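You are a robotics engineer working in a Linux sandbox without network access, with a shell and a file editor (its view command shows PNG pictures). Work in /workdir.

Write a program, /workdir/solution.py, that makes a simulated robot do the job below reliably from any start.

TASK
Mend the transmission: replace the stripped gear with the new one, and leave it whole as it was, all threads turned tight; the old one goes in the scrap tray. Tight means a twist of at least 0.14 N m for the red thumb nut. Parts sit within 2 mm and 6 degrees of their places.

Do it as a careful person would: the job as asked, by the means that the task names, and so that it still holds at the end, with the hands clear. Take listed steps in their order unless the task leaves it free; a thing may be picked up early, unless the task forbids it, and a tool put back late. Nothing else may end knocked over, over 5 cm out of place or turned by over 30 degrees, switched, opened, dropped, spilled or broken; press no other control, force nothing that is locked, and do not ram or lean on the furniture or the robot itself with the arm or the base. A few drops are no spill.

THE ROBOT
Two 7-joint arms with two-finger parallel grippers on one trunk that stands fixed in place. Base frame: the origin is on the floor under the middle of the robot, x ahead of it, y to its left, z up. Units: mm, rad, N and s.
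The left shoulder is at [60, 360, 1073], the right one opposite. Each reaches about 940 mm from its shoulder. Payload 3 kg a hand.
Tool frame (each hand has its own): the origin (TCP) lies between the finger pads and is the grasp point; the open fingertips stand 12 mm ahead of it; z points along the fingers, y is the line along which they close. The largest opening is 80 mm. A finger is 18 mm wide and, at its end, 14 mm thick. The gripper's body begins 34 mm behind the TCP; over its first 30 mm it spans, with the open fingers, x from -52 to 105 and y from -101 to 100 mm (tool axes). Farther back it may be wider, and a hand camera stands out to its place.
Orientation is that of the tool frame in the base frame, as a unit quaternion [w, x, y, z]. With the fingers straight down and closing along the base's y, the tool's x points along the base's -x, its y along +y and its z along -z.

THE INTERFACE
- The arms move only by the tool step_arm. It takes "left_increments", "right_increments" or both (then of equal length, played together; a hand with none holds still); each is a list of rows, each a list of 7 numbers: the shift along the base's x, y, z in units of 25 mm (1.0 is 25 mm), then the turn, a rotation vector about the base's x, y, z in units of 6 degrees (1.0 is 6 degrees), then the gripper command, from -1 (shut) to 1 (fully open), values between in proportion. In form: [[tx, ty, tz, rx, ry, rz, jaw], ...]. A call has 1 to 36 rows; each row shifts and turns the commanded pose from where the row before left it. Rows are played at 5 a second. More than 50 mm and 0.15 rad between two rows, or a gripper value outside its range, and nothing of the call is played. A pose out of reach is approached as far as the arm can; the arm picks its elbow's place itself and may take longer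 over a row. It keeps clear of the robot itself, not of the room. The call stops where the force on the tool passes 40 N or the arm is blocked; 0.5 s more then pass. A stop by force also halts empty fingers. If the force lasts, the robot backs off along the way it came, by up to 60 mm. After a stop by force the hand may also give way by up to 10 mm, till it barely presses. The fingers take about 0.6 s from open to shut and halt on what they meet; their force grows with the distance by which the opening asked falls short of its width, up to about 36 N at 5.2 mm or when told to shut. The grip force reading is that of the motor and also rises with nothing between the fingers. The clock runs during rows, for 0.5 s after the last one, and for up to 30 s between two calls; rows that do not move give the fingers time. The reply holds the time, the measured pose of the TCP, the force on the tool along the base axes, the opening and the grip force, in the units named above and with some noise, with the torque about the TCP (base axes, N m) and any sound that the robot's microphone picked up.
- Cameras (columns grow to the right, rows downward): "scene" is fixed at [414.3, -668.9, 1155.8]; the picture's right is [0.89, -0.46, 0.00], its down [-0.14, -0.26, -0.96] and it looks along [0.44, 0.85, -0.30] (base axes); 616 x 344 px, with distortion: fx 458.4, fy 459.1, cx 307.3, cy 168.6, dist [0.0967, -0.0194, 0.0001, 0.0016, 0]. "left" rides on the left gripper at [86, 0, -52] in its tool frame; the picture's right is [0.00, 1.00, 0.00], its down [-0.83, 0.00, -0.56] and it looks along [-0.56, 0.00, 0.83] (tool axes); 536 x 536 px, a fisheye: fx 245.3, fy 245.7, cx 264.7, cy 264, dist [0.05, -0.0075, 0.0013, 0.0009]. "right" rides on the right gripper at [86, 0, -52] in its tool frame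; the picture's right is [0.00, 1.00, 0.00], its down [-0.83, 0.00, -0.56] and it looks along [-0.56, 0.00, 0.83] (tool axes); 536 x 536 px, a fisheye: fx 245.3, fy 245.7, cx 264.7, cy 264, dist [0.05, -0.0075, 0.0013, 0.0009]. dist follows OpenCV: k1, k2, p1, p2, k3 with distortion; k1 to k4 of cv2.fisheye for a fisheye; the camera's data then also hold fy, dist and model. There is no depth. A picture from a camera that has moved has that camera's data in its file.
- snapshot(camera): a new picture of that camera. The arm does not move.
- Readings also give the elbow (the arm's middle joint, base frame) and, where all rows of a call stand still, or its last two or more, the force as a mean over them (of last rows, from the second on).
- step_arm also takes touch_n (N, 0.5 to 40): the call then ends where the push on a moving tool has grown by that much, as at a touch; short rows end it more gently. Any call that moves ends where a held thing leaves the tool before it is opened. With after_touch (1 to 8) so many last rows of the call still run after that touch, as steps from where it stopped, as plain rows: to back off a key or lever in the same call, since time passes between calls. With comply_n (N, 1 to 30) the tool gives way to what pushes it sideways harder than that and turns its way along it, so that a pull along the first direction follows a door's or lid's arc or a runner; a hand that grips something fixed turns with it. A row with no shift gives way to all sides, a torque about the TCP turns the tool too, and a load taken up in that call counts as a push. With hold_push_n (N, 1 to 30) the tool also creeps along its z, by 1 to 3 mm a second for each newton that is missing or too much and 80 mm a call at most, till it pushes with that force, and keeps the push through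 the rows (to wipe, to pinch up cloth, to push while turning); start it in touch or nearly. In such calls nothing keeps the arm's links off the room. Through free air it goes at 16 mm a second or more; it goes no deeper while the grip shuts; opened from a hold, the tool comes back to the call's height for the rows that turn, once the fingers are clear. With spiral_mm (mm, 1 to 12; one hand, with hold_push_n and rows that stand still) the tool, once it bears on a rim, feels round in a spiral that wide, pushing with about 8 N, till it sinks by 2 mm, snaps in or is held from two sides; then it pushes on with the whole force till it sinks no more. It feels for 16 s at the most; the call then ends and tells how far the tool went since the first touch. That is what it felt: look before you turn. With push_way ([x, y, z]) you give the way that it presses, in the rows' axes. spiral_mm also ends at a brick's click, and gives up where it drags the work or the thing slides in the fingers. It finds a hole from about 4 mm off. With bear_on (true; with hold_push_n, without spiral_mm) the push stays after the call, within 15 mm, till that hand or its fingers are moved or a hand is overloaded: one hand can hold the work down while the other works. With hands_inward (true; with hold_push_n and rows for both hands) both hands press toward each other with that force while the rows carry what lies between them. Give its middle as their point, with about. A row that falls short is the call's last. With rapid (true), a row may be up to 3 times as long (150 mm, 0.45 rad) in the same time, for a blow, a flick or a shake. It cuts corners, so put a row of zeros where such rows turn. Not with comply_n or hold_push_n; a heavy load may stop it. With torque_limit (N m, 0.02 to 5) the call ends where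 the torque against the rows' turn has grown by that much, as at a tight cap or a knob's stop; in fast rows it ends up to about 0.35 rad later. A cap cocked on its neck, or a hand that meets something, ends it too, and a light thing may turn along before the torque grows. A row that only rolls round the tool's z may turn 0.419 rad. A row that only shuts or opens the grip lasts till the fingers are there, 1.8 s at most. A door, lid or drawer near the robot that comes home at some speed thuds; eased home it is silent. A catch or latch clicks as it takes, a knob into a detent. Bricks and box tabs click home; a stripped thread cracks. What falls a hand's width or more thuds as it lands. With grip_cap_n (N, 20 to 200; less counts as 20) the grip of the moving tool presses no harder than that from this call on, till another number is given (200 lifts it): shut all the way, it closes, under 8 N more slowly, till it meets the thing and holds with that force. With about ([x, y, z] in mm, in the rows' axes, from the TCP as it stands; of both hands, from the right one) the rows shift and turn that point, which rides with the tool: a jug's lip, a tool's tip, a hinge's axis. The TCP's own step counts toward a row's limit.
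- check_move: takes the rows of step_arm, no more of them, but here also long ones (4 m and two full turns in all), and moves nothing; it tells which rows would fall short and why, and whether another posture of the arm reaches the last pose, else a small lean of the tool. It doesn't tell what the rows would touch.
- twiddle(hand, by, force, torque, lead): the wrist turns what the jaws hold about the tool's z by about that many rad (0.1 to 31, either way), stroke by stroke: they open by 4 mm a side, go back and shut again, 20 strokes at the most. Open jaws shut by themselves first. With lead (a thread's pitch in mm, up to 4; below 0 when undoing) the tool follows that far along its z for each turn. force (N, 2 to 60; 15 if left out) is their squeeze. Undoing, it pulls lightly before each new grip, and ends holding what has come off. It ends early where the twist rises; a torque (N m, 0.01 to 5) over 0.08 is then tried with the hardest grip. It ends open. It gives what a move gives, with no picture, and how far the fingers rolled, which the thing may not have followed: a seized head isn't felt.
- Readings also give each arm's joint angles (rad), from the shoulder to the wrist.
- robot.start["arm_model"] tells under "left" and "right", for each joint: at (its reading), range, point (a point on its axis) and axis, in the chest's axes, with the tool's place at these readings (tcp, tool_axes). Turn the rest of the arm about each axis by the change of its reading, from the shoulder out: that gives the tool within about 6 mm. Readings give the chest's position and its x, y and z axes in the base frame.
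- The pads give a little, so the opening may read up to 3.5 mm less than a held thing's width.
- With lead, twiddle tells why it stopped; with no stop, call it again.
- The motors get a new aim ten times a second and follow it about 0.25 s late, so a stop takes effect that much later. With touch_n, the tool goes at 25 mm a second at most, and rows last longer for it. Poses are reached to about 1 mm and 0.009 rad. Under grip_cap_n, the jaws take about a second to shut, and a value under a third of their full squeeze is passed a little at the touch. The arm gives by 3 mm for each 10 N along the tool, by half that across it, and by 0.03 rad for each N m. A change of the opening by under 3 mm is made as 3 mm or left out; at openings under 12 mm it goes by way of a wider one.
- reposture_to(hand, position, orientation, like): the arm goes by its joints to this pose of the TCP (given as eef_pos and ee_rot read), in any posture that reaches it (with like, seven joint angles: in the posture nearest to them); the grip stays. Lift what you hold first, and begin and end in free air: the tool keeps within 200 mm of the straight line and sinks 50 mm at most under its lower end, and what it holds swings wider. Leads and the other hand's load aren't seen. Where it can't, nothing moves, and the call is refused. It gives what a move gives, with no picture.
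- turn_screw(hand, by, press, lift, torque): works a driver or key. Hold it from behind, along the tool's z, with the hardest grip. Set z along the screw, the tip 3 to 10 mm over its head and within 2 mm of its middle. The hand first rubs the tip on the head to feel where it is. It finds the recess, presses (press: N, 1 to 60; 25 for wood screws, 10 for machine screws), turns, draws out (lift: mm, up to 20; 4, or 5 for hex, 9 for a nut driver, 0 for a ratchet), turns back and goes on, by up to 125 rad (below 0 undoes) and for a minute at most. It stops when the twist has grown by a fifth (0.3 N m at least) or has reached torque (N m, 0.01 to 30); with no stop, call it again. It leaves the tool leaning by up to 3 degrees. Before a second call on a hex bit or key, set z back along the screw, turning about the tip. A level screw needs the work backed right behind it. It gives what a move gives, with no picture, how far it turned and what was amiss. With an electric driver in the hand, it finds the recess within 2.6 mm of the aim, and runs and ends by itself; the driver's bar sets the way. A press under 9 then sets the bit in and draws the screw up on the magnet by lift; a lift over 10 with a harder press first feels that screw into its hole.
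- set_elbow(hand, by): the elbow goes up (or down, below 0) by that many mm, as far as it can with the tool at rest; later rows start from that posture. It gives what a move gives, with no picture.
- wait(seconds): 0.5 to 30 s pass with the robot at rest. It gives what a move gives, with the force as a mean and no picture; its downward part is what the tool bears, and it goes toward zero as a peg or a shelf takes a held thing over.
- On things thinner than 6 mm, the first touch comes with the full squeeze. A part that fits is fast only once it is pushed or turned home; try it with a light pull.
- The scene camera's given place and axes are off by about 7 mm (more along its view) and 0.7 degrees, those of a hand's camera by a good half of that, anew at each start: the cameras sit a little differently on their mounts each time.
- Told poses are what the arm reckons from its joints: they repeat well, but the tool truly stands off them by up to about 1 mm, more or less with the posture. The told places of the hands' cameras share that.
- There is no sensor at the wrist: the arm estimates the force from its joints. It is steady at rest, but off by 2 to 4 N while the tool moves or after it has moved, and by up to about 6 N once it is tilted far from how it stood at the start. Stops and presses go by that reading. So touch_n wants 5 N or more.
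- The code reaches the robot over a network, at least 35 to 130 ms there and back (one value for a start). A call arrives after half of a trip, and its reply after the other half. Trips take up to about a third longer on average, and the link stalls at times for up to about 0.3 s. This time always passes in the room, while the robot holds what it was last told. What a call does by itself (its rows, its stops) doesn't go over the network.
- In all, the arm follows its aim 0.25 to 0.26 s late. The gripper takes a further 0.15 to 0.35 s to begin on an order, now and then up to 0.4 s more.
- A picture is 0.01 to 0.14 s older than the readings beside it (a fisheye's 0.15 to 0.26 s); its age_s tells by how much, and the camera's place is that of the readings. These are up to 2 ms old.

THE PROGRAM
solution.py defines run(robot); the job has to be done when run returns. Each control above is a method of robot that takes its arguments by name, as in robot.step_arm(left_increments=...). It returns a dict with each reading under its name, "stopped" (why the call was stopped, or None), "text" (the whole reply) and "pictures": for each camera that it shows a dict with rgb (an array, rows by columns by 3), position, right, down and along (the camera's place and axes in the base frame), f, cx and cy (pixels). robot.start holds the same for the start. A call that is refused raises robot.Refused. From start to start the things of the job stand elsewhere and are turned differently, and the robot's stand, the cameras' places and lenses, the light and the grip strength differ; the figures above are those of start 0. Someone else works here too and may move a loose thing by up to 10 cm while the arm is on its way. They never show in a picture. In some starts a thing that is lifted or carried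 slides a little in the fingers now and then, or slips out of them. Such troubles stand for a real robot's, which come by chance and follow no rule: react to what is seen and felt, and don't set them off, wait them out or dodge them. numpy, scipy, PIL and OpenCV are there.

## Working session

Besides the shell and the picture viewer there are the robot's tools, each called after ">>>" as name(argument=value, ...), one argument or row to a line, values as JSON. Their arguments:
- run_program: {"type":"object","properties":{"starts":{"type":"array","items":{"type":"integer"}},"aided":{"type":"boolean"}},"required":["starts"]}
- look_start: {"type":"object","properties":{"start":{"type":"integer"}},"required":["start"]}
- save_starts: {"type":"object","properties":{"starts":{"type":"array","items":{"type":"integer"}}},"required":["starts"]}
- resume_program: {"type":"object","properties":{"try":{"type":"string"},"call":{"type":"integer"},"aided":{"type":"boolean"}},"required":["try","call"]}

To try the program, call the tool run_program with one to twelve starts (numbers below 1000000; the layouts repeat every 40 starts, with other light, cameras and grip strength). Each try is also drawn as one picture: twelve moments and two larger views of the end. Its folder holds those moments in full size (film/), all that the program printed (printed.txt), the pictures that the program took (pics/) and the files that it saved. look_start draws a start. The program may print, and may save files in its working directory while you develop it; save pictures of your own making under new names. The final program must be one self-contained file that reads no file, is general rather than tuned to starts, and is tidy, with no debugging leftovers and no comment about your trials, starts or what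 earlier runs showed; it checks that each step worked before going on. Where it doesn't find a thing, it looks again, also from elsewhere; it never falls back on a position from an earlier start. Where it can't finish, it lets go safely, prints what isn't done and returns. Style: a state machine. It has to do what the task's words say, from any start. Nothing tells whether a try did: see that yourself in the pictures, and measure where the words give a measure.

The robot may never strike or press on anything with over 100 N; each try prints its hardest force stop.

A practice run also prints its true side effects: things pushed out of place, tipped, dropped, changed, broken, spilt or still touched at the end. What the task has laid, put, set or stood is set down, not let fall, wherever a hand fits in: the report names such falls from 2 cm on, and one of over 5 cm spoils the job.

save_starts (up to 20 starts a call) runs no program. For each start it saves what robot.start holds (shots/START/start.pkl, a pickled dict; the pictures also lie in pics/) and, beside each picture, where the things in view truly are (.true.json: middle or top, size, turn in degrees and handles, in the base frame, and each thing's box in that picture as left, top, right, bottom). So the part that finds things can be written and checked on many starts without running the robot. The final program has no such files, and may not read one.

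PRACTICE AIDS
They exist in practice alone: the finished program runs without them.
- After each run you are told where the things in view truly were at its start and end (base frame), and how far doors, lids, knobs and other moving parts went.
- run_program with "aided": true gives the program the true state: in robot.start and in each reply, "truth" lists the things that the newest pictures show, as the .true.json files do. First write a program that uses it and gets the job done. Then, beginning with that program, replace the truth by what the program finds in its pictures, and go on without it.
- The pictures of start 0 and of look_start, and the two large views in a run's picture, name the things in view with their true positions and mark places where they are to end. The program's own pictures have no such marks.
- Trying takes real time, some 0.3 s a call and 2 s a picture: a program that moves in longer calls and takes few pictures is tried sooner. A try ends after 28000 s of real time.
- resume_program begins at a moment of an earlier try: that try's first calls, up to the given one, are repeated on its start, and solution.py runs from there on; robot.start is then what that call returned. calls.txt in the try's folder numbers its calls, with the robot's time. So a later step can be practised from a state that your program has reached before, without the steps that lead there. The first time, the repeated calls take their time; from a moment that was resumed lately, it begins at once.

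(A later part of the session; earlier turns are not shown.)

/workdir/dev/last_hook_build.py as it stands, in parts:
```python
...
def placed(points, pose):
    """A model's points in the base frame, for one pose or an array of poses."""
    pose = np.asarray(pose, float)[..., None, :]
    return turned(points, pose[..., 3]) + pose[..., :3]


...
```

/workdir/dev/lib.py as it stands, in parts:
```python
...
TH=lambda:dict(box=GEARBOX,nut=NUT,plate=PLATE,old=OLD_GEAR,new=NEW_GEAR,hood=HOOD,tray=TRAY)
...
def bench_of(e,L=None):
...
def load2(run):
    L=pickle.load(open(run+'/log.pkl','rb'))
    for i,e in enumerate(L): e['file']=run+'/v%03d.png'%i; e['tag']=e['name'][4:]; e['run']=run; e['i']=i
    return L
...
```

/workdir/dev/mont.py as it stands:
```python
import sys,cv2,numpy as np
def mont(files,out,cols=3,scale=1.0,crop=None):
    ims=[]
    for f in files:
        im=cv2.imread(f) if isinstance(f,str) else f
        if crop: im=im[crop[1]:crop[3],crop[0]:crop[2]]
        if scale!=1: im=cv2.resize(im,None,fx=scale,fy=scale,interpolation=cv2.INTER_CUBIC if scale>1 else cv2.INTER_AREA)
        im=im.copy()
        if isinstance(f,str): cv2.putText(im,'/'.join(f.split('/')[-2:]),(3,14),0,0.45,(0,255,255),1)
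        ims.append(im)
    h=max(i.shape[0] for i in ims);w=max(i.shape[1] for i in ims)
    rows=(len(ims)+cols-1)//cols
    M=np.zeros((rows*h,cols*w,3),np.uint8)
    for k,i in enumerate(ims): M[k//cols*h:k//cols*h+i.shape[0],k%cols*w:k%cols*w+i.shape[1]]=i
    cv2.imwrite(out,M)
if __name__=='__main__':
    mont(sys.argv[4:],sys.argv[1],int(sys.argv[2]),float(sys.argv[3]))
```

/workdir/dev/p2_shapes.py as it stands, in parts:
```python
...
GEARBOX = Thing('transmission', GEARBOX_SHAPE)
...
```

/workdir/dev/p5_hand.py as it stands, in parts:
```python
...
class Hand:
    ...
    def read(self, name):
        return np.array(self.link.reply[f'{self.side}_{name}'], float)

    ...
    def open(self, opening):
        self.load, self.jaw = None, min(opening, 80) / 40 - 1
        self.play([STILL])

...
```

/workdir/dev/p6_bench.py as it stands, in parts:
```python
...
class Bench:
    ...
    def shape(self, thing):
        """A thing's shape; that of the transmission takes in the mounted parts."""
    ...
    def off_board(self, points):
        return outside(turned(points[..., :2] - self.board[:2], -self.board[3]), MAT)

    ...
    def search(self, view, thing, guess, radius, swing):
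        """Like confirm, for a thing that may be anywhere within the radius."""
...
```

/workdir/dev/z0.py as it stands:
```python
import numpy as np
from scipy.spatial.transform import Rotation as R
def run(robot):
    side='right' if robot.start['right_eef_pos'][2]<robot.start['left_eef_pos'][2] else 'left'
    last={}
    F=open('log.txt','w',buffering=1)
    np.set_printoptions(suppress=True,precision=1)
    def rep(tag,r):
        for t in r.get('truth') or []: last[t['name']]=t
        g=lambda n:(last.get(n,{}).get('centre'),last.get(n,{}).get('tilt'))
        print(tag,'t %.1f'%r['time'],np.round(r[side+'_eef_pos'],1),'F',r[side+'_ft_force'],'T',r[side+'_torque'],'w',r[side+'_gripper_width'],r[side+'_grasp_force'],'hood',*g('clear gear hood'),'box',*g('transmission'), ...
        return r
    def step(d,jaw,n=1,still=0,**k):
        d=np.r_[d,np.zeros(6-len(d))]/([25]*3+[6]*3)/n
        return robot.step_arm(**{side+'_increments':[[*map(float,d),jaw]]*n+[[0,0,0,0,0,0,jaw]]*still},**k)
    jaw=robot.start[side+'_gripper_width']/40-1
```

>>> run_program(
  starts=[100,101,102,103,104,105,106,107,108,109,110,111],
  aided=true,
)

```text
start 100: the program ran to its end; ended at 15 s after 11 calls; force stops 0; side effects: spur hood is still touched; picture: runs/043_start100/film.png
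truly, at the start (base frame, mm): new gear middle [750.0, -230.0, 759.0], turned -90.0 degrees; pressure plate middle [735.0, -50.0, 828.0], turned -90.0 degrees; red thumb nut middle [735.0, -50.0, 841.0], turned -90.0 degrees; clear gear hood middle [735.0, -60.0, 828.0], turned -90.0 degrees; stripped gear middle [735.0, -50.0, 818.0], turned -90.0 degrees; spur scrap top [750.0, 145.0, 752.0], turned -90.0 degrees; scrap tray middle [750.0, 145.0, 760.0], turned -90.0 degrees; transmission middle [735.0, -48.0, 797.0], turned -90.0 degrees; repair board middle [740.0, -50.0, 753.0], turned -90.0 degrees
truly, at the end (base frame, mm): new gear middle [750.0, -230.0, 759.0], turned -90.0 degrees; pressure plate middle [735.0, -50.0, 828.0], turned -90.0 degrees; red thumb nut middle [735.0, -50.0, 841.0], turned -90.0 degrees; clear gear hood middle [735.0, -62.0, 839.0], turned -90.0 degrees; stripped gear middle [735.0, -50.0, 818.0], turned -90.0 degrees; spur scrap top [750.0, 145.0, 752.0], turned -90.0 degrees; transmission middle [735.0, -48.0, 797.0], turned -90.0 degrees; repair board middle [740.0, -50.0, 753.0], turned -90.0 degrees; scrap tray middle [750.0, 145.0, 760.0], turned -90.0 degrees; transmission leaflet middle [1087.0, -42.0, 873.0], turned -85.0 degrees
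RES right [ 0.4 -1.1] at[] z847.4 h0 b0 F0.7 w54 shut[pop] z848.6 h2 b0 F1.9 w34 lift[] z857.7 h11 b0 F1.1 w34

start 101: the program ran to its end; ended at 14 s after 10 calls; force stops 0; side effects: spur hood is still touched; picture: runs/043_start101/film.png
truly, at the start (base frame, mm): new gear middle [750.0, -230.0, 759.0], turned -90.0 degrees; pressure plate middle [735.0, -50.0, 828.0], turned -90.0 degrees; red thumb nut middle [735.0, -50.0, 841.0], turned -90.0 degrees; clear gear hood middle [735.0, -60.0, 828.0], turned -90.0 degrees; stripped gear middle [735.0, -50.0, 818.0], turned -90.0 degrees; spur scrap top [750.0, 145.0, 752.0], turned -90.0 degrees; scrap tray middle [750.0, 145.0, 760.0], turned -90.0 degrees; transmission middle [735.0, -48.0, 797.0], turned -90.0 degrees
truly, at the end (base frame, mm): new gear middle [750.0, -230.0, 759.0], turned -90.0 degrees; pressure plate middle [735.0, -50.0, 828.0], turned -90.0 degrees; red thumb nut middle [735.0, -50.0, 841.0], turned -90.0 degrees; clear gear hood middle [735.0, -61.0, 839.0], turned -90.0 degrees; stripped gear middle [735.0, -50.0, 818.0], turned -90.0 degrees; spur scrap top [750.0, 145.0, 752.0], turned -90.0 degrees; transmission middle [735.0, -48.0, 797.0], turned -90.0 degrees; repair board middle [740.0, -50.0, 753.0], turned -90.0 degrees; scrap tray middle [750.0, 145.0, 760.0], turned -90.0 degrees; transmission leaflet middle [1059.0, 5.0, 873.0], turned -94.0 degrees
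RES right [ 0.2 -1. ] at[] z846.8 h0 b0 F1.2 w54 shut[pop] z846.7 h0 b0 F1.2 w34 lift[] z857.1 h11 b0 F-1.1 w34

start 102: the program ran to its end; ended at 13 s after 9 calls; force stops 0; side effects: spur hood is still touched; picture: runs/043_start102/film.png
truly, at the start (base frame, mm): new gear middle [750.0, -230.0, 759.0], turned -90.0 degrees; pressure plate middle [735.0, -50.0, 828.0], turned -90.0 degrees; red thumb nut middle [735.0, -50.0, 841.0], turned -90.0 degrees; clear gear hood middle [735.0, -60.0, 828.0], turned -90.0 degrees; stripped gear middle [735.0, -50.0, 818.0], turned -90.0 degrees; spur scrap top [750.0, 145.0, 752.0], turned -90.0 degrees; scrap tray middle [750.0, 145.0, 760.0], turned -90.0 degrees; transmission middle [735.0, -48.0, 797.0], turned -90.0 degrees; repair board middle [740.0, -50.0, 753.0], turned -90.0 degrees
truly, at the end (base frame, mm): new gear middle [750.0, -230.0, 759.0], turned -90.0 degrees; pressure plate middle [735.0, -50.0, 828.0], turned -90.0 degrees; red thumb nut middle [735.0, -50.0, 841.0], turned -90.0 degrees; clear gear hood middle [735.0, -60.0, 839.0], turned -90.0 degrees; stripped gear middle [735.0, -50.0, 818.0], turned -90.0 degrees; spur scrap top [750.0, 145.0, 752.0], turned -90.0 degrees; transmission middle [735.0, -48.0, 797.0], turned -90.0 degrees; repair board middle [740.0, -50.0, 753.0], turned -90.0 degrees; scrap tray middle [750.0, 145.0, 760.0], turned -90.0 degrees; transmission leaflet middle [1043.0, -57.0, 873.0], turned -93.0 degrees
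RES right [ 0.5 -0.6] at[] z847.0 h0 b0 F-0.2 w54 shut[] z847.2 h0 b0 F-0.1 w34 lift[pop] z857.8 h11 b0 F0.2 w34

start 103: the program ran to its end; ended at 16 s after 13 calls; force stops 0; side effects: spur hood is still touched; picture: runs/043_start103/film.png
truly, at the start (base frame, mm): new gear middle [750.0, -180.0, 759.0], turned -90.0 degrees; pressure plate middle [735.0, 0.0, 828.0], turned -90.0 degrees; red thumb nut middle [735.0, 0.0, 841.0], turned -90.0 degrees; clear gear hood middle [735.0, -10.0, 828.0], turned -90.0 degrees; stripped gear middle [735.0, 0.0, 818.0], turned -90.0 degrees; spur scrap top [750.0, 195.0, 752.0], turned -90.0 degrees; transmission middle [735.0, 2.0, 797.0], turned -90.0 degrees; repair board middle [740.0, 0.0, 753.0], turned -90.0 degrees; scrap tray middle [750.0, 195.0, 760.0], turned -90.0 degrees
truly, at the end (base frame, mm): new gear middle [750.0, -180.0, 759.0], turned -90.0 degrees; pressure plate middle [735.0, 0.0, 828.0], turned -90.0 degrees; red thumb nut middle [735.0, 0.0, 841.0], turned -90.0 degrees; clear gear hood middle [735.0, -10.0, 838.0], turned -90.0 degrees; stripped gear middle [735.0, 0.0, 818.0], turned -90.0 degrees; spur scrap top [750.0, 195.0, 752.0], turned -90.0 degrees; transmission middle [735.0, 2.0, 797.0], turned -90.0 degrees; repair board middle [740.0, 0.0, 753.0], turned -90.0 degrees; scrap tray middle [750.0, 195.0, 760.0], turned -90.0 degrees; transmission leaflet middle [1055.0, -63.0, 873.0], turned -75.0 degrees
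RES right [-0.   0.1] at[] z847.2 h0 b0 F-0.1 w54 shut[] z847.6 h0 b0 F-0.4 w34 lift[pop] z857.1 h10 b0 F-1.4 w34

start 104: the program ran to its end; ended at 14 s after 10 calls; force stops 0; side effects: spur hood is still touched; picture: runs/043_start104/film.png
truly, at the start (base frame, mm): new gear middle [750.0, -230.0, 759.0], turned -90.0 degrees; pressure plate middle [735.0, -50.0, 828.0], turned -90.0 degrees; red thumb nut middle [735.0, -50.0, 841.0], turned -90.0 degrees; clear gear hood middle [735.0, -60.0, 828.0], turned -90.0 degrees; stripped gear middle [735.0, -50.0, 818.0], turned -90.0 degrees; spur scrap top [750.0, 145.0, 752.0], turned -90.0 degrees; transmission middle [735.0, -48.0, 797.0], turned -90.0 degrees; scrap tray middle [750.0, 145.0, 760.0], turned -90.0 degrees; repair board middle [740.0, -50.0, 753.0], turned -90.0 degrees
truly, at the end (base frame, mm): new gear middle [750.0, -230.0, 759.0], turned -90.0 degrees; pressure plate middle [735.0, -50.0, 828.0], turned -90.0 degrees; red thumb nut middle [735.0, -50.0, 841.0], turned -90.0 degrees; clear gear hood middle [735.0, -59.0, 838.0], turned -90.0 degrees; stripped gear middle [735.0, -50.0, 818.0], turned -90.0 degrees; spur scrap top [750.0, 145.0, 752.0], turned -90.0 degrees; transmission middle [735.0, -48.0, 797.0], turned -90.0 degrees; repair board middle [740.0, -50.0, 753.0], turned -90.0 degrees; scrap tray middle [750.0, 145.0, 760.0], turned -90.0 degrees; transmission leaflet middle [1058.0, -5.0, 873.0], turned -87.0 degrees
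RES right [-0.7 -0.2] at[] z847.1 h0 b0 F0.0 w54 shut[] z847.1 h0 b0 F0.2 w34 lift[pop] z857.2 h10 b0 F-0.4 w34

start 105: the program ran to its end; ended at 17 s after 13 calls; force stops 0; side effects: spur hood is still touched; picture: runs/043_start105/film.png
truly, at the start (base frame, mm): new gear middle [800.0, -280.0, 759.0], turned -90.0 degrees; pressure plate middle [785.0, -100.0, 828.0], turned -90.0 degrees; red thumb nut middle [785.0, -100.0, 841.0], turned -90.0 degrees; clear gear hood middle [785.0, -110.0, 828.0], turned -90.0 degrees; stripped gear middle [785.0, -100.0, 818.0], turned -90.0 degrees; spur scrap top [800.0, 95.0, 752.0], turned -90.0 degrees; scrap tray middle [800.0, 95.0, 760.0], turned -90.0 degrees; transmission middle [785.0, -98.0, 797.0], turned -90.0 degrees
truly, at the end (base frame, mm): new gear middle [800.0, -280.0, 759.0], turned -90.0 degrees; pressure plate middle [785.0, -100.0, 828.0], turned -90.0 degrees; red thumb nut middle [785.0, -100.0, 841.0], turned -90.0 degrees; clear gear hood middle [785.0, -111.0, 839.0], turned -90.0 degrees; stripped gear middle [785.0, -100.0, 818.0], turned -90.0 degrees; spur scrap top [800.0, 95.0, 752.0], turned -90.0 degrees; transmission middle [785.0, -98.0, 797.0], turned -90.0 degrees; repair board middle [790.0, -100.0, 753.0], turned -90.0 degrees; scrap tray middle [800.0, 95.0, 760.0], turned -90.0 degrees; transmission leaflet middle [1119.0, -22.0, 873.0], turned -92.0 degrees
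RES right [ 1.1 -0.5] at[] z846.2 h0 b0 F-0.2 w54 shut[pop] z846.4 h0 b0 F1.7 w34 lift[] z856.0 h10 b0 F0.2 w34

start 106: the program ran to its end; ended at 17 s after 13 calls; force stops 0; side effects: spur hood is still touched; picture: runs/043_start106/film.png
truly, at the start (base frame, mm): new gear middle [800.0, -280.0, 759.0], turned -90.0 degrees; pressure plate middle [785.0, -100.0, 828.0], turned -90.0 degrees; red thumb nut middle [785.0, -100.0, 841.0], turned -90.0 degrees; clear gear hood middle [785.0, -110.0, 828.0], turned -90.0 degrees; stripped gear middle [785.0, -100.0, 818.0], turned -90.0 degrees; spur scrap top [800.0, 95.0, 752.0], turned -90.0 degrees; scrap tray middle [800.0, 95.0, 760.0], turned -90.0 degrees; transmission middle [785.0, -98.0, 797.0], turned -90.0 degrees; repair board middle [790.0, -100.0, 753.0], turned -90.0 degrees
truly, at the end (base frame, mm): new gear middle [800.0, -280.0, 759.0], turned -90.0 degrees; pressure plate middle [785.0, -100.0, 828.0], turned -90.0 degrees; red thumb nut middle [785.0, -100.0, 841.0], turned -90.0 degrees; clear gear hood middle [785.0, -109.0, 839.0], turned -90.0 degrees; stripped gear middle [785.0, -100.0, 818.0], turned -90.0 degrees; spur scrap top [800.0, 95.0, 752.0], turned -90.0 degrees; transmission middle [785.0, -98.0, 797.0], turned -90.0 degrees; repair board middle [790.0, -100.0, 753.0], turned -90.0 degrees; scrap tray middle [800.0, 95.0, 760.0], turned -90.0 degrees; transmission leaflet middle [1123.0, -39.0, 873.0], turned -89.0 degrees
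RES right [1.5 1.2] at[] z847.3 h0 b0 F0.7 w54 shut[pop] z846.9 h0 b0 F0.0 w34 lift[] z857.3 h11 b0 F-0.5 w34

start 107: the program ran to its end; ended at 16 s after 10 calls; force stops 0; side effects: spur hood is still touched; picture: runs/043_start107/film.png
truly, at the start (base frame, mm): new gear middle [800.0, -280.0, 759.0], turned -90.0 degrees; pressure plate middle [785.0, -100.0, 828.0], turned -90.0 degrees; red thumb nut middle [785.0, -100.0, 841.0], turned -90.0 degrees; clear gear hood middle [785.0, -110.0, 828.0], turned -90.0 degrees; stripped gear middle [785.0, -100.0, 818.0], turned -90.0 degrees; spur scrap top [800.0, 95.0, 752.0], turned -90.0 degrees
truly, at the end (base frame, mm): new gear middle [800.0, -280.0, 759.0], turned -90.0 degrees; pressure plate middle [785.0, -100.0, 828.0], turned -90.0 degrees; red thumb nut middle [785.0, -100.0, 841.0], turned -90.0 degrees; clear gear hood middle [785.0, -109.0, 838.0], turned -90.0 degrees; stripped gear middle [785.0, -100.0, 818.0], turned -90.0 degrees; spur scrap top [800.0, 95.0, 752.0], turned -90.0 degrees; transmission middle [785.0, -98.0, 797.0], turned -90.0 degrees; repair board middle [790.0, -100.0, 753.0], turned -90.0 degrees; scrap tray middle [800.0, 95.0, 760.0], turned -90.0 degrees; transmission leaflet middle [1112.0, -27.0, 873.0], turned -101.0 degrees
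RES right [-0.7  0.7] at[] z847.1 h0 b0 F1.4 w54 shut[] z847.3 h0 b0 F1.7 w34 lift[pop] z856.6 h10 b0 F0.9 w34

start 108: the program ran to its end; ended at 16 s after 13 calls; force stops 0; side effects: spur hood is still touched; picture: runs/043_start108/film.png
truly, at the start (base frame, mm): new gear middle [750.0, -230.0, 759.0], turned -90.0 degrees; pressure plate middle [735.0, -50.0, 828.0], turned -90.0 degrees; red thumb nut middle [735.0, -50.0, 841.0], turned -90.0 degrees; clear gear hood middle [735.0, -60.0, 828.0], turned -90.0 degrees; stripped gear middle [735.0, -50.0, 818.0], turned -90.0 degrees; spur scrap top [750.0, 145.0, 752.0], turned -90.0 degrees; scrap tray middle [750.0, 145.0, 760.0], turned -90.0 degrees; transmission middle [735.0, -48.0, 797.0], turned -90.0 degrees; repair board middle [740.0, -50.0, 753.0], turned -90.0 degrees
truly, at the end (base frame, mm): new gear middle [750.0, -230.0, 759.0], turned -90.0 degrees; pressure plate middle [735.0, -50.0, 828.0], turned -90.0 degrees; red thumb nut middle [735.0, -50.0, 841.0], turned -90.0 degrees; clear gear hood middle [736.0, -59.0, 838.0], turned -90.0 degrees; stripped gear middle [735.0, -50.0, 818.0], turned -90.0 degrees; spur scrap top [750.0, 145.0, 752.0], turned -90.0 degrees; transmission middle [735.0, -48.0, 797.0], turned -90.0 degrees; repair board middle [740.0, -50.0, 753.0], turned -90.0 degrees; scrap tray middle [750.0, 145.0, 760.0], turned -90.0 degrees; transmission leaflet middle [1040.0, 58.0, 873.0], turned -81.0 degrees
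RES right [ 0.9 -1.1] at[] z847.8 h0 b0 F0.3 w54 shut[] z847.3 h0 b0 F1.0 w34 lift[pop] z857.2 h10 b0 F-2.0 w34

start 109: the program ran to its end; ended at 16 s after 13 calls; force stops 0; side effects: spur hood is still touched; picture: runs/043_start109/film.png
truly, at the start (base frame, mm): new gear middle [750.0, -230.0, 759.0], turned -90.0 degrees; pressure plate middle [735.0, -50.0, 828.0], turned -90.0 degrees; red thumb nut middle [735.0, -50.0, 841.0], turned -90.0 degrees; clear gear hood middle [735.0, -60.0, 828.0], turned -90.0 degrees; stripped gear middle [735.0, -50.0, 818.0], turned -90.0 degrees; spur scrap top [750.0, 145.0, 752.0], turned -90.0 degrees; scrap tray middle [750.0, 145.0, 760.0], turned -90.0 degrees; transmission middle [735.0, -48.0, 797.0], turned -90.0 degrees
truly, at the end (base frame, mm): new gear middle [750.0, -230.0, 759.0], turned -90.0 degrees; pressure plate middle [735.0, -50.0, 828.0], turned -90.0 degrees; red thumb nut middle [735.0, -50.0, 841.0], turned -90.0 degrees; clear gear hood middle [735.0, -59.0, 838.0], turned -90.0 degrees; stripped gear middle [735.0, -50.0, 818.0], turned -90.0 degrees; spur scrap top [750.0, 145.0, 752.0], turned -90.0 degrees; transmission middle [735.0, -48.0, 797.0], turned -90.0 degrees; repair board middle [740.0, -50.0, 753.0], turned -90.0 degrees; scrap tray middle [750.0, 145.0, 760.0], turned -90.0 degrees; transmission leaflet middle [1052.0, 31.0, 873.0], turned -92.0 degrees
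RES right [-0.8 -0.2] at[] z847.1 h0 b0 F-0.3 w54 shut[] z847.2 h0 b0 F-0.8 w34 lift[pop] z856.8 h10 b0 F-2.6 w34

start 110: the program ran to its end; ended at 13 s after 10 calls; force stops 0; side effects: spur hood is still touched; picture: runs/043_start110/film.png
truly, at the start (base frame, mm): new gear middle [750.0, -280.0, 759.0], turned -90.0 degrees; pressure plate middle [735.0, -100.0, 828.0], turned -90.0 degrees; red thumb nut middle [735.0, -100.0, 841.0], turned -90.0 degrees; clear gear hood middle [735.0, -110.0, 828.0], turned -90.0 degrees; stripped gear middle [735.0, -100.0, 818.0], turned -90.0 degrees; spur scrap top [750.0, 95.0, 752.0], turned -90.0 degrees; transmission middle [735.0, -98.0, 797.0], turned -90.0 degrees; scrap tray middle [750.0, 95.0, 760.0], turned -90.0 degrees; repair board middle [740.0, -100.0, 753.0], turned -90.0 degrees
truly, at the end (base frame, mm): new gear middle [750.0, -280.0, 759.0], turned -90.0 degrees; pressure plate middle [735.0, -100.0, 828.0], turned -90.0 degrees; red thumb nut middle [735.0, -100.0, 841.0], turned -90.0 degrees; clear gear hood middle [735.0, -110.0, 837.0], turned -90.0 degrees; stripped gear middle [735.0, -100.0, 818.0], turned -90.0 degrees; spur scrap top [750.0, 95.0, 752.0], turned -90.0 degrees; transmission middle [735.0, -98.0, 797.0], turned -90.0 degrees; repair board middle [740.0, -100.0, 753.0], turned -90.0 degrees; scrap tray middle [750.0, 95.0, 760.0], turned -90.0 degrees; transmission leaflet middle [1062.0, -108.0, 873.0], turned -98.0 degrees
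RES right [-1.4 -0.6] at[] z846.9 h0 b0 F-0.6 w54 shut[pop] z848.1 h0 b0 F2.9 w34 lift[] z856.8 h9 b0 F-0.6 w34

start 111: the program ran to its end; ended at 17 s after 13 calls; force stops 0; side effects: spur hood is still touched; picture: runs/043_start111/film.png
truly, at the start (base frame, mm): new gear middle [750.0, -130.0, 759.0], turned -90.0 degrees; pressure plate middle [735.0, 50.0, 828.0], turned -90.0 degrees; red thumb nut middle [735.0, 50.0, 841.0], turned -90.0 degrees; clear gear hood middle [735.0, 40.0, 828.0], turned -90.0 degrees; stripped gear middle [735.0, 50.0, 818.0], turned -90.0 degrees; spur scrap top [750.0, 245.0, 752.0], turned -90.0 degrees; scrap tray middle [750.0, 245.0, 760.0], turned -90.0 degrees; transmission middle [735.0, 52.0, 797.0], turned -90.0 degrees; repair board middle [740.0, 50.0, 753.0], turned -90.0 degrees
truly, at the end (base frame, mm): new gear middle [750.0, -130.0, 759.0], turned -90.0 degrees; pressure plate middle [735.0, 50.0, 828.0], turned -90.0 degrees; red thumb nut middle [735.0, 50.0, 841.0], turned -90.0 degrees; clear gear hood middle [735.0, 42.0, 838.0], turned -90.0 degrees; stripped gear middle [735.0, 50.0, 818.0], turned -90.0 degrees; spur scrap top [750.0, 245.0, 752.0], turned -90.0 degrees; transmission middle [735.0, 52.0, 797.0], turned -90.0 degrees; repair board middle [740.0, 50.0, 753.0], turned -90.0 degrees; scrap tray middle [750.0, 245.0, 760.0], turned -90.0 degrees; transmission leaflet middle [1057.0, 69.0, 873.0], turned -101.0 degrees
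RES left [0.6 0.9] at[] z847.4 h0 b0 F-1.4 w54 shut[pop] z847.6 h0 b0 F-1.2 w34 lift[] z857.0 h10 b0 F-2.2 w34
```

```bash
cd /workdir; cat runs/043*/printed.txt
```

```text
RES right [ 0.4 -1.1] at[] z847.4 h0 b0 F0.7 w54 shut[pop] z848.6 h2 b0 F1.9 w34 lift[] z857.7 h11 b0 F1.1 w34
RES right [ 0.2 -1. ] at[] z846.8 h0 b0 F1.2 w54 shut[pop] z846.7 h0 b0 F1.2 w34 lift[] z857.1 h11 b0 F-1.1 w34
RES right [ 0.5 -0.6] at[] z847.0 h0 b0 F-0.2 w54 shut[] z847.2 h0 b0 F-0.1 w34 lift[pop] z857.8 h11 b0 F0.2 w34
RES right [-0.   0.1] at[] z847.2 h0 b0 F-0.1 w54 shut[] z847.6 h0 b0 F-0.4 w34 lift[pop] z857.1 h10 b0 F-1.4 w34
RES right [-0.7 -0.2] at[] z847.1 h0 b0 F0.0 w54 shut[] z847.1 h0 b0 F0.2 w34 lift[pop] z857.2 h10 b0 F-0.4 w34
RES right [ 1.1 -0.5] at[] z846.2 h0 b0 F-0.2 w54 shut[pop] z846.4 h0 b0 F1.7 w34 lift[] z856.0 h10 b0 F0.2 w34
RES right [1.5 1.2] at[] z847.3 h0 b0 F0.7 w54 shut[pop] z846.9 h0 b0 F0.0 w34 lift[] z857.3 h11 b0 F-0.5 w34
RES right [-0.7  0.7] at[] z847.1 h0 b0 F1.4 w54 shut[] z847.3 h0 b0 F1.7 w34 lift[pop] z856.6 h10 b0 F0.9 w34
RES right [ 0.9 -1.1] at[] z847.8 h0 b0 F0.3 w54 shut[] z847.3 h0 b0 F1.0 w34 lift[pop] z857.2 h10 b0 F-2.0 w34
RES right [-0.8 -0.2] at[] z847.1 h0 b0 F-0.3 w54 shut[] z847.2 h0 b0 F-0.8 w34 lift[pop] z856.8 h10 b0 F-2.6 w34
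RES right [-1.4 -0.6] at[] z846.9 h0 b0 F-0.6 w54 shut[pop] z848.1 h0 b0 F2.9 w34 lift[] z856.8 h9 b0 F-0.6 w34
RES left [0.6 0.9] at[] z847.4 h0 b0 F-1.4 w54 shut[pop] z847.6 h0 b0 F-1.2 w34 lift[] z857.0 h10 b0 F-2.2 w34
```

```bash
cd /workdir; cat dev/z0.py > solution.py; cat >> solution.py <<'P'
    rep('up',step([0,0,15],-1,1,2))
P
```

```text
(no output)
```

>>> resume_program(
  try="033_start19",
  call=41,
  aided=true,
)

```text
start 19: the program ran to its end; ended at 78 s after 1 calls; force stops 0; side effects: spur hood is still touched; picture: runs/044_start19/film.png
truly, at the start (base frame, mm): new gear middle [750.0, -230.0, 759.0], turned -90.0 degrees; pressure plate middle [735.0, -50.0, 828.0], turned -90.0 degrees; red thumb nut middle [735.0, -50.0, 841.0], turned -90.0 degrees; clear gear hood middle [735.0, -60.0, 828.0], turned -90.0 degrees; stripped gear middle [735.0, -50.0, 818.0], turned -90.0 degrees; spur scrap top [750.0, 145.0, 752.0], turned -90.0 degrees; scrap tray middle [750.0, 145.0, 760.0], turned -90.0 degrees; transmission middle [735.0, -48.0, 797.0], turned -90.0 degrees
truly, at the end (base frame, mm): new gear middle [750.0, -230.0, 759.0], turned -90.0 degrees; pressure plate middle [735.0, -50.0, 842.0], turned -90.0 degrees; red thumb nut middle [735.0, -50.0, 855.0], turned -90.0 degrees; clear gear hood middle [735.0, -59.0, 843.0], turned -90.0 degrees; stripped gear middle [735.0, -50.0, 832.0], turned -90.0 degrees; spur scrap top [750.0, 145.0, 752.0], turned -90.0 degrees; transmission middle [735.0, -48.0, 811.0], turned -90.0 degrees; repair board middle [740.0, -50.0, 753.0], turned -90.0 degrees; scrap tray middle [750.0, 145.0, 760.0], turned -90.0 degrees; transmission leaflet middle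 [1029.0, -30.0, 873.0], turned -90.0 degrees
```

```bash
cd /workdir; cat runs/044*/log.txt; cat dev/z0.py > solution.py; cat >> solution.py <<'P'
    rep('up',step([0,0,40],-1,1,2))
P
```

```text
up t 78.0 [733.5 -49.8 860.3] F [-2.7, -1.8, -9.3] T [0.16, -0.31, 0.02] w 33.9 23.0 hood [734.0, -59.0, 843.0] 0 box [735.0, -48.0, 811.0] 0 snap 
```

>>> resume_program(
  try="033_start19",
  call=41,
  aided=true,
)

```text
start 19: the program ran to its end; ended at 78 s after 1 calls; force stops 0; side effects: none; picture: runs/045_start19/film.png
truly, at the start (base frame, mm): new gear middle [750.0, -230.0, 759.0], turned -90.0 degrees; pressure plate middle [735.0, -50.0, 828.0], turned -90.0 degrees; red thumb nut middle [735.0, -50.0, 841.0], turned -90.0 degrees; clear gear hood middle [735.0, -60.0, 828.0], turned -90.0 degrees; stripped gear middle [735.0, -50.0, 818.0], turned -90.0 degrees; spur scrap top [750.0, 145.0, 752.0], turned -90.0 degrees; scrap tray middle [750.0, 145.0, 760.0], turned -90.0 degrees; transmission middle [735.0, -48.0, 797.0], turned -90.0 degrees
truly, at the end (base frame, mm): new gear middle [750.0, -230.0, 759.0], turned -90.0 degrees; pressure plate middle [734.0, -52.0, 828.0], turned -90.0 degrees; red thumb nut middle [734.0, -52.0, 841.0], turned -90.0 degrees; clear gear hood middle [734.0, -61.0, 828.0], turned -90.0 degrees; stripped gear middle [734.0, -52.0, 818.0], turned -90.0 degrees; spur scrap top [750.0, 145.0, 752.0], turned -90.0 degrees; transmission middle [734.0, -50.0, 797.0], turned -90.0 degrees; repair board middle [740.0, -50.0, 753.0], turned -90.0 degrees; scrap tray middle [750.0, 145.0, 760.0], turned -90.0 degrees; transmission leaflet middle [1029.0, -30.0, 873.0], turned -90.0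 degrees
```

```bash
cd /workdir; cat runs/045*/log.txt
```

```text
up t 77.9 [733.6 -49.8 886.8] F [-2.9, -1.9, -0.5] T [0.16, -0.31, 0.09] w 27.9 0.2 hood [734.0, -61.0, 828.0] 0 box [734.0, -50.0, 797.0] 0 snap stopped in row 3 (right hand): the held thing left the tool; the commanded pose 
```

```bash
cd /workdir; cat dev/z0.py > solution.py; cat >> solution.py <<'P'
    rep('comply',step([0,0,0],-1,6,comply_n=1))
    rep('up',step([0,0,6],-1,4,2,comply_n=1))
P
```

```text
(no output)
```

>>> resume_program(
  try="033_start19",
  call=41,
  aided=true,
)

```text
start 19: the program ran to its end; ended at 81 s after 2 calls; force stops 0; side effects: spur hood is still touched; picture: runs/046_start19/film.png
truly, at the start (base frame, mm): new gear middle [750.0, -230.0, 759.0], turned -90.0 degrees; pressure plate middle [735.0, -50.0, 828.0], turned -90.0 degrees; red thumb nut middle [735.0, -50.0, 841.0], turned -90.0 degrees; clear gear hood middle [735.0, -60.0, 828.0], turned -90.0 degrees; stripped gear middle [735.0, -50.0, 818.0], turned -90.0 degrees; spur scrap top [750.0, 145.0, 752.0], turned -90.0 degrees; scrap tray middle [750.0, 145.0, 760.0], turned -90.0 degrees; transmission middle [735.0, -48.0, 797.0], turned -90.0 degrees
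truly, at the end (base frame, mm): new gear middle [750.0, -230.0, 759.0], turned -90.0 degrees; pressure plate middle [735.0, -49.0, 828.0], turned -90.0 degrees; red thumb nut middle [735.0, -49.0, 841.0], turned -90.0 degrees; clear gear hood middle [735.0, -59.0, 829.0], turned -90.0 degrees; stripped gear middle [735.0, -49.0, 818.0], turned -90.0 degrees; spur scrap top [750.0, 145.0, 752.0], turned -90.0 degrees; transmission middle [735.0, -47.0, 797.0], turned -90.0 degrees; repair board middle [740.0, -50.0, 753.0], turned -90.0 degrees; scrap tray middle [750.0, 145.0, 760.0], turned -90.0 degrees; transmission leaflet middle [1029.0, -30.0, 873.0], turned -90.0 degrees
```

```bash
cd /workdir; cat runs/046*/log.txt; cat dev/z0.py > solution.py; cat >> solution.py <<'P'
    rep('wait',robot.wait(seconds=3))
    rep('open',step([0,0,0],0.2,1))
    rep('wait',robot.wait(seconds=1))
    rep('shut',step([0,0,0],-1,2,grip_cap_n=25))
    rep('up',step([0,0,6],-1,2,2))
P
```

```text
comply t 78.7 [733.8 -49.9 846.4] F [-2.0, -0.9, 0.1] T [-0.06, -0.12, 0.04] w 33.9 22.1 hood [735.0, -59.0, 829.0] 0 box [735.0, -48.0, 797.0] 0  
up t 80.5 [734.1 -49.7 846.4] F [-2.8, 0.4, -5.9] T [-0.1, -0.22, 0.04] w 33.9 22.4 hood [735.0, -59.0, 829.0] 0 box [735.0, -47.0, 797.0] 0 snap 
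```

>>> resume_program(
  try="033_start19",
  call=41,
  aided=true,
)

```text
start 19: the program ran to its end; ended at 87 s after 5 calls; force stops 0; side effects: spur hood is still touched; picture: runs/047_start19/film.png
truly, at the start (base frame, mm): new gear middle [750.0, -230.0, 759.0], turned -90.0 degrees; pressure plate middle [735.0, -50.0, 828.0], turned -90.0 degrees; red thumb nut middle [735.0, -50.0, 841.0], turned -90.0 degrees; clear gear hood middle [735.0, -60.0, 828.0], turned -90.0 degrees; stripped gear middle [735.0, -50.0, 818.0], turned -90.0 degrees; spur scrap top [750.0, 145.0, 752.0], turned -90.0 degrees; scrap tray middle [750.0, 145.0, 760.0], turned -90.0 degrees; transmission middle [735.0, -48.0, 797.0], turned -90.0 degrees
truly, at the end (base frame, mm): new gear middle [750.0, -230.0, 759.0], turned -90.0 degrees; pressure plate middle [735.0, -49.0, 831.0], turned -90.0 degrees; red thumb nut middle [735.0, -49.0, 844.0], turned -90.0 degrees; clear gear hood middle [734.0, -58.0, 832.0], turned -90.0 degrees; stripped gear middle [735.0, -49.0, 821.0], turned -90.0 degrees; spur scrap top [750.0, 145.0, 752.0], turned -90.0 degrees; transmission middle [735.0, -47.0, 801.0], turned -90.0 degrees; repair board middle [740.0, -50.0, 753.0], turned -90.0 degrees; scrap tray middle [750.0, 145.0, 760.0], turned -90.0 degrees; transmission leaflet middle [1029.0, -30.0, 873.0], turned -90.0 degrees
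```

```bash
cd /workdir; cat runs/047*/log.txt
```

```text
wait t 80.5 [733.8 -49.7 846.3] F [-2.3, -2.3, 0.5] T [-0.15, -0.11, 0.0] w 33.9 22.1 hood [735.0, -59.0, 829.0] 0 box [735.0, -48.0, 797.0] 0  
open t 81.7 [733.8 -49.7 846.3] F [-1.4, -0.8, 0.0] T [0.09, -0.03, 0.04] w 47.9 0.1 hood [735.0, -59.0, 828.0] 0 box [735.0, -48.0, 797.0] 0 snap 
wait t 83.3 [733.8 -49.7 846.3] F [-1.5, -0.7, -0.1] T [0.08, -0.03, 0.02] w 47.9 0.0 hood [735.0, -59.0, 828.0] 0 box [735.0, -48.0, 797.0] 0  
shut t 85.3 [733.8 -50.2 846.4] F [0.8, -1.8, -0.1] T [0.1, -0.1, 0.02] w 33.9 21.7 hood [735.0, -59.0, 828.0] 0 box [735.0, -48.0, 797.0] 0  
up t 86.7 [733.4 -49.7 849.8] F [0.1, -2.1, -8.7] T [0.1, 0.12, 0.03] w 33.9 22.3 hood [734.0, -58.0, 832.0] 0 box [734.0, -47.0, 801.0] 0  
```

```bash
cd /workdir; cat dev/z0.py > solution.py; cat >> solution.py <<'P'
    step([0,0,6],-1,2,2)
    for d,cap in (([0,1.5,0],25),([2,0,0],25),([0,-3,0],25),([0,3,0],200),([-3,0,0],200)):
        step([0,0,-6],-1,4,2)
        step([0,0,0],0.4,1)
        step(d,0.4,2,2)
        rep('shut',step([0,0,0],-1,2,grip_cap_n=cap))
        r=rep('up',step([0,0,6],-1,2,2))
        if r[side+'_ft_force'][2]>-4: break
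P
```

```text
(no output)
```

>>> resume_program(
  try="033_start19",
  call=41,
  aided=true,
)

```text
start 19: the program ran to its end; ended at 119 s after 26 calls; force stops 0; side effects: spur hood is still touched; picture: runs/048_start19/film.png
truly, at the start (base frame, mm): new gear middle [750.0, -230.0, 759.0], turned -90.0 degrees; pressure plate middle [735.0, -50.0, 828.0], turned -90.0 degrees; red thumb nut middle [735.0, -50.0, 841.0], turned -90.0 degrees; clear gear hood middle [735.0, -60.0, 828.0], turned -90.0 degrees; stripped gear middle [735.0, -50.0, 818.0], turned -90.0 degrees; spur scrap top [750.0, 145.0, 752.0], turned -90.0 degrees; scrap tray middle [750.0, 145.0, 760.0], turned -90.0 degrees; transmission middle [735.0, -48.0, 797.0], turned -90.0 degrees
truly, at the end (base frame, mm): new gear middle [750.0, -230.0, 759.0], turned -90.0 degrees; pressure plate middle [736.0, -47.0, 831.0], turned -89.0 degrees; red thumb nut middle [736.0, -47.0, 844.0], turned -89.0 degrees; clear gear hood middle [737.0, -57.0, 832.0], turned -89.0 degrees; stripped gear middle [736.0, -47.0, 821.0], turned -89.0 degrees; spur scrap top [750.0, 145.0, 752.0], turned -90.0 degrees; transmission middle [736.0, -45.0, 801.0], turned -89.0 degrees; repair board middle [740.0, -50.0, 753.0], turned -90.0 degrees; scrap tray middle [750.0, 145.0, 760.0], turned -90.0 degrees; transmission leaflet middle [1029.0, -30.0, 873.0], turned -90.0 degrees
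```

```bash
cd /workdir; cat runs/048*/log.txt
```

```text
shut t 85.1 [734.2 -49.9 846.1] F [-2.3, -4.8, 0.3] T [0.18, -0.15, 0.02] w 34.0 22.0 hood [735.0, -59.0, 828.0] 0 box [735.0, -47.0, 797.0] 0  
up t 86.5 [733.8 -48.5 849.5] F [-1.0, -3.0, -9.1] T [0.26, -0.08, -0.01] w 34.0 22.1 hood [735.0, -57.0, 832.0] 0 box [735.0, -46.0, 801.0] 0  
shut t 93.4 [735.7 -48.5 846.3] F [-2.6, -2.1, -1.1] T [0.23, -0.15, 0.1] w 34.0 22.0 hood [735.0, -57.0, 828.0] 0 box [735.0, -46.0, 797.0] 0  
up t 94.8 [735.8 -47.7 849.6] F [-4.2, -0.9, -8.0] T [0.01, -0.34, -0.03] w 33.9 21.8 hood [735.0, -57.0, 832.0] 0 box [735.0, -45.0, 800.0] 0  
shut t 101.7 [735.4 -49.2 846.4] F [-1.7, 1.1, 0.4] T [0.13, -0.24, 0.05] w 33.9 21.4 hood [736.0, -58.0, 828.0] 0 box [736.0, -46.0, 797.0] 0  
up t 103.1 [735.6 -51.3 849.2] F [-1.9, -0.4, -8.4] T [-0.12, -0.18, -0.04] w 33.9 22.0 hood [736.0, -60.0, 831.0] 0 box [736.0, -49.0, 800.0] 0  
shut t 109.7 [736.2 -48.8 846.6] F [-1.7, -2.7, -1.6] T [-0.03, -0.1, 0.07] w 33.8 37.2 hood [737.0, -58.0, 828.0] 0 box [737.0, -46.0, 797.0] 0  
up t 111.1 [735.8 -48.  849.5] F [-1.6, -1.0, -9.6] T [0.04, -0.1, -0.05] w 33.8 37.0 hood [736.0, -57.0, 831.0] 0 box [736.0, -45.0, 800.0] 0  
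shut t 117.5 [732.8 -48.2 845.8] F [1.1, -1.1, -0.9] T [0.16, 0.16, -0.02] w 33.9 36.4 hood [737.0, -57.0, 828.0] 0 box [737.0, -46.0, 797.0] 0  
up t 119.0 [732.8 -47.9 849.4] F [-1.3, -0.7, -9.3] T [0.09, -0.1, 0.01] w 33.9 37.2 hood [737.0, -57.0, 832.0] 0 box [736.0, -45.0, 801.0] 0  
```

```bash
cd /workdir; cat dev/z0.py > solution.py; cat >> solution.py <<'P'
    rep('nudge',step([0,1,0],-1,1,2))
    rep('nudge',step([0,1,0],-1,1,2))
    rep('up',step([0,0,6],-1,2,2))
P
```

```text
(no output)
```

>>> resume_program(
  try="033_start19",
  call=41,
  aided=true,
)

```text
start 19: the program ran to its end; ended at 81 s after 3 calls; force stops 0; side effects: spur hood is still touched; picture: runs/049_start19/film.png
truly, at the start (base frame, mm): new gear middle [750.0, -230.0, 759.0], turned -90.0 degrees; pressure plate middle [735.0, -50.0, 828.0], turned -90.0 degrees; red thumb nut middle [735.0, -50.0, 841.0], turned -90.0 degrees; clear gear hood middle [735.0, -60.0, 828.0], turned -90.0 degrees; stripped gear middle [735.0, -50.0, 818.0], turned -90.0 degrees; spur scrap top [750.0, 145.0, 752.0], turned -90.0 degrees; scrap tray middle [750.0, 145.0, 760.0], turned -90.0 degrees; transmission middle [735.0, -48.0, 797.0], turned -90.0 degrees
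truly, at the end (base frame, mm): new gear middle [750.0, -230.0, 759.0], turned -90.0 degrees; pressure plate middle [735.0, -50.0, 828.0], turned -90.0 degrees; red thumb nut middle [735.0, -50.0, 841.0], turned -90.0 degrees; clear gear hood middle [735.0, -57.0, 834.0], turned -90.0 degrees; stripped gear middle [735.0, -50.0, 818.0], turned -90.0 degrees; spur scrap top [750.0, 145.0, 752.0], turned -90.0 degrees; transmission middle [735.0, -48.0, 797.0], turned -90.0 degrees; repair board middle [740.0, -50.0, 753.0], turned -90.0 degrees; scrap tray middle [750.0, 145.0, 760.0], turned -90.0 degrees; transmission leaflet middle [1029.0, -30.0, 873.0], turned -90.0 degrees
```

```bash
cd /workdir; cat runs/049*/log.txt; cat dev/z0.py > solution.py; cat >> solution.py <<'P'
    rep('nudge',step([0,-1,0],-1,1,2))
    rep('nudge',step([0,-1,0],-1,1,2))
    rep('up',step([0,0,6],-1,2,2))
P
```

```text
nudge t 78.0 [733.7 -49.7 846.3] F [-1.4, -3.5, 0.2] T [-0.17, -0.17, 0.02] w 33.9 22.4 hood [735.0, -59.0, 829.0] 0 box [735.0, -48.0, 797.0] 0  
nudge t 79.3 [734.2 -49.2 846.3] F [-2.8, -5.1, 0.8] T [-0.2, -0.18, 0.0] w 33.9 22.6 hood [735.0, -58.0, 829.0] 1 box [735.0, -48.0, 797.0] 0  
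up t 80.7 [733.6 -48.  851.8] F [-1.7, -0.9, -1.6] T [0.12, -0.2, 0.0] w 33.9 22.1 hood [735.0, -57.0, 834.0] 0 box [735.0, -48.0, 797.0] 0  
```

>>> resume_program(
  try="033_start19",
  call=41,
  aided=true,
)

```text
start 19: the program ran to its end; ended at 81 s after 3 calls; force stops 0; side effects: spur hood is still touched; picture: runs/050_start19/film.png
truly, at the start (base frame, mm): new gear middle [750.0, -230.0, 759.0], turned -90.0 degrees; pressure plate middle [735.0, -50.0, 828.0], turned -90.0 degrees; red thumb nut middle [735.0, -50.0, 841.0], turned -90.0 degrees; clear gear hood middle [735.0, -60.0, 828.0], turned -90.0 degrees; stripped gear middle [735.0, -50.0, 818.0], turned -90.0 degrees; spur scrap top [750.0, 145.0, 752.0], turned -90.0 degrees; scrap tray middle [750.0, 145.0, 760.0], turned -90.0 degrees; transmission middle [735.0, -48.0, 797.0], turned -90.0 degrees
truly, at the end (base frame, mm): new gear middle [750.0, -230.0, 759.0], turned -90.0 degrees; pressure plate middle [735.0, -50.0, 828.0], turned -90.0 degrees; red thumb nut middle [735.0, -50.0, 841.0], turned -90.0 degrees; clear gear hood middle [735.0, -61.0, 834.0], turned -90.0 degrees; stripped gear middle [735.0, -50.0, 818.0], turned -90.0 degrees; spur scrap top [750.0, 145.0, 752.0], turned -90.0 degrees; transmission middle [735.0, -48.0, 797.0], turned -90.0 degrees; repair board middle [740.0, -50.0, 753.0], turned -90.0 degrees; scrap tray middle [750.0, 145.0, 760.0], turned -90.0 degrees; transmission leaflet middle [1029.0, -30.0, 873.0], turned -90.0 degrees
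```

```bash
cd /workdir; cat runs/050*/log.txt
```

```text
nudge t 78.0 [733.5 -50.8 846.3] F [-1.3, -0.3, -0.1] T [-0.11, -0.2, 0.02] w 33.9 23.0 hood [735.0, -60.0, 828.0] 0 box [735.0, -48.0, 797.0] 0  
nudge t 79.3 [733.9 -51.3 846.4] F [-1.8, 0.7, 0.3] T [-0.07, -0.1, 0.02] w 33.9 22.4 hood [735.0, -60.0, 829.0] 0 box [735.0, -48.0, 797.0] 0  
up t 80.7 [733.6 -52.  852.2] F [-0.6, -0.2, -1.8] T [0.02, -0.08, 0.08] w 33.9 22.3 hood [735.0, -61.0, 834.0] 0 box [735.0, -48.0, 797.0] 0  
```

```bash
cd /workdir; cat > dev/t36.py <<'P'
exec(open('dev/lib.py').read())
import re,os
for run in sorted(glob.glob('runs/02[6-9]_*')+glob.glob('runs/03[23]_*')):
    if not os.path.exists(run+'/log.pkl') or run.endswith('033_start19'): continue
    try: L=load2(run)
    except Exception: continue
    txt=open(run+'/log.txt').read().split('\n') if os.path.exists(run+'/log.txt') else []
    for i,l in enumerate(txt):
        m=re.search(r'^ *(\d+) .*TRUTH MOVED (\w+) \[(.*?)\]',l)
        if not m: continue
        d=np.array(m[3].split(),float)
        if np.hypot(*d[:2])<20: continue
        call=int(m[1]);k=m[2]
        e=next((e for e in L if e['call']>=call),None)
        if e is None or 'box' not in e['T']: continue
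        B,_=bench_of(e); th=TH()[k]
        if th not in B.places: continue
        p=B.places[th]; sk=placed(th.shape.skin,p)[:,:2]
        near={kk:round(KDTree(placed(B.shape(t).skin,B.places[t])[:,:2]).query(sk)[0].min()) for kk,t in TH().items() if t in B.places and t is not th}
        ctx=[x.split('> ')[1].split('[')[0] for x in txt[:i] if re.search(r'^ *\d+ +\d+  > ',x)][-1]
        slip=any('slipped' in x for x in txt[max(0,i-3):i+3])
        print(run[5:],k,ctx,'SLIP' if slip else '',d,'rel',(p-B.places[GEARBOX])[:2].round(),'edge',round(-B.off_board(p)),dict(sorted(near.items(),key=lambda x:x[1])[:2]))
P
python3 dev/t36.py
```

```text
029_start1 plate plate_on  [ 4. 52.  0.] rel [-94. 137.] edge 51 {'tray': 37, 'box': 78}
029_start10 old gear_out  [18. 67.  0.] rel [-81. 232.] edge 48 {'tray': 16, 'plate': 105}
029_start9 hood hood_on  [ 29. -70.   0.] rel [ -70. -184.] edge 85 {'box': 96, 'tray': 292}
032_start17 old gear_out  [16. 48.  0.] rel [-96. 213.] edge 49 {'tray': 32, 'plate': 98}
032_start25 old gear_out  [ 32. -31.   0.] rel [-81. 134.] edge 64 {'tray': 20, 'plate': 24}
033_start20 nut nut_on  [ 35. -75.   0.] rel [-79. -60.] edge 66 {'hood': 13, 'box': 32}
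033_start47 plate plate_on  [ 2. 92.  0.] rel [-113.  167.] edge 32 {'tray': 55, 'old': 88}
```

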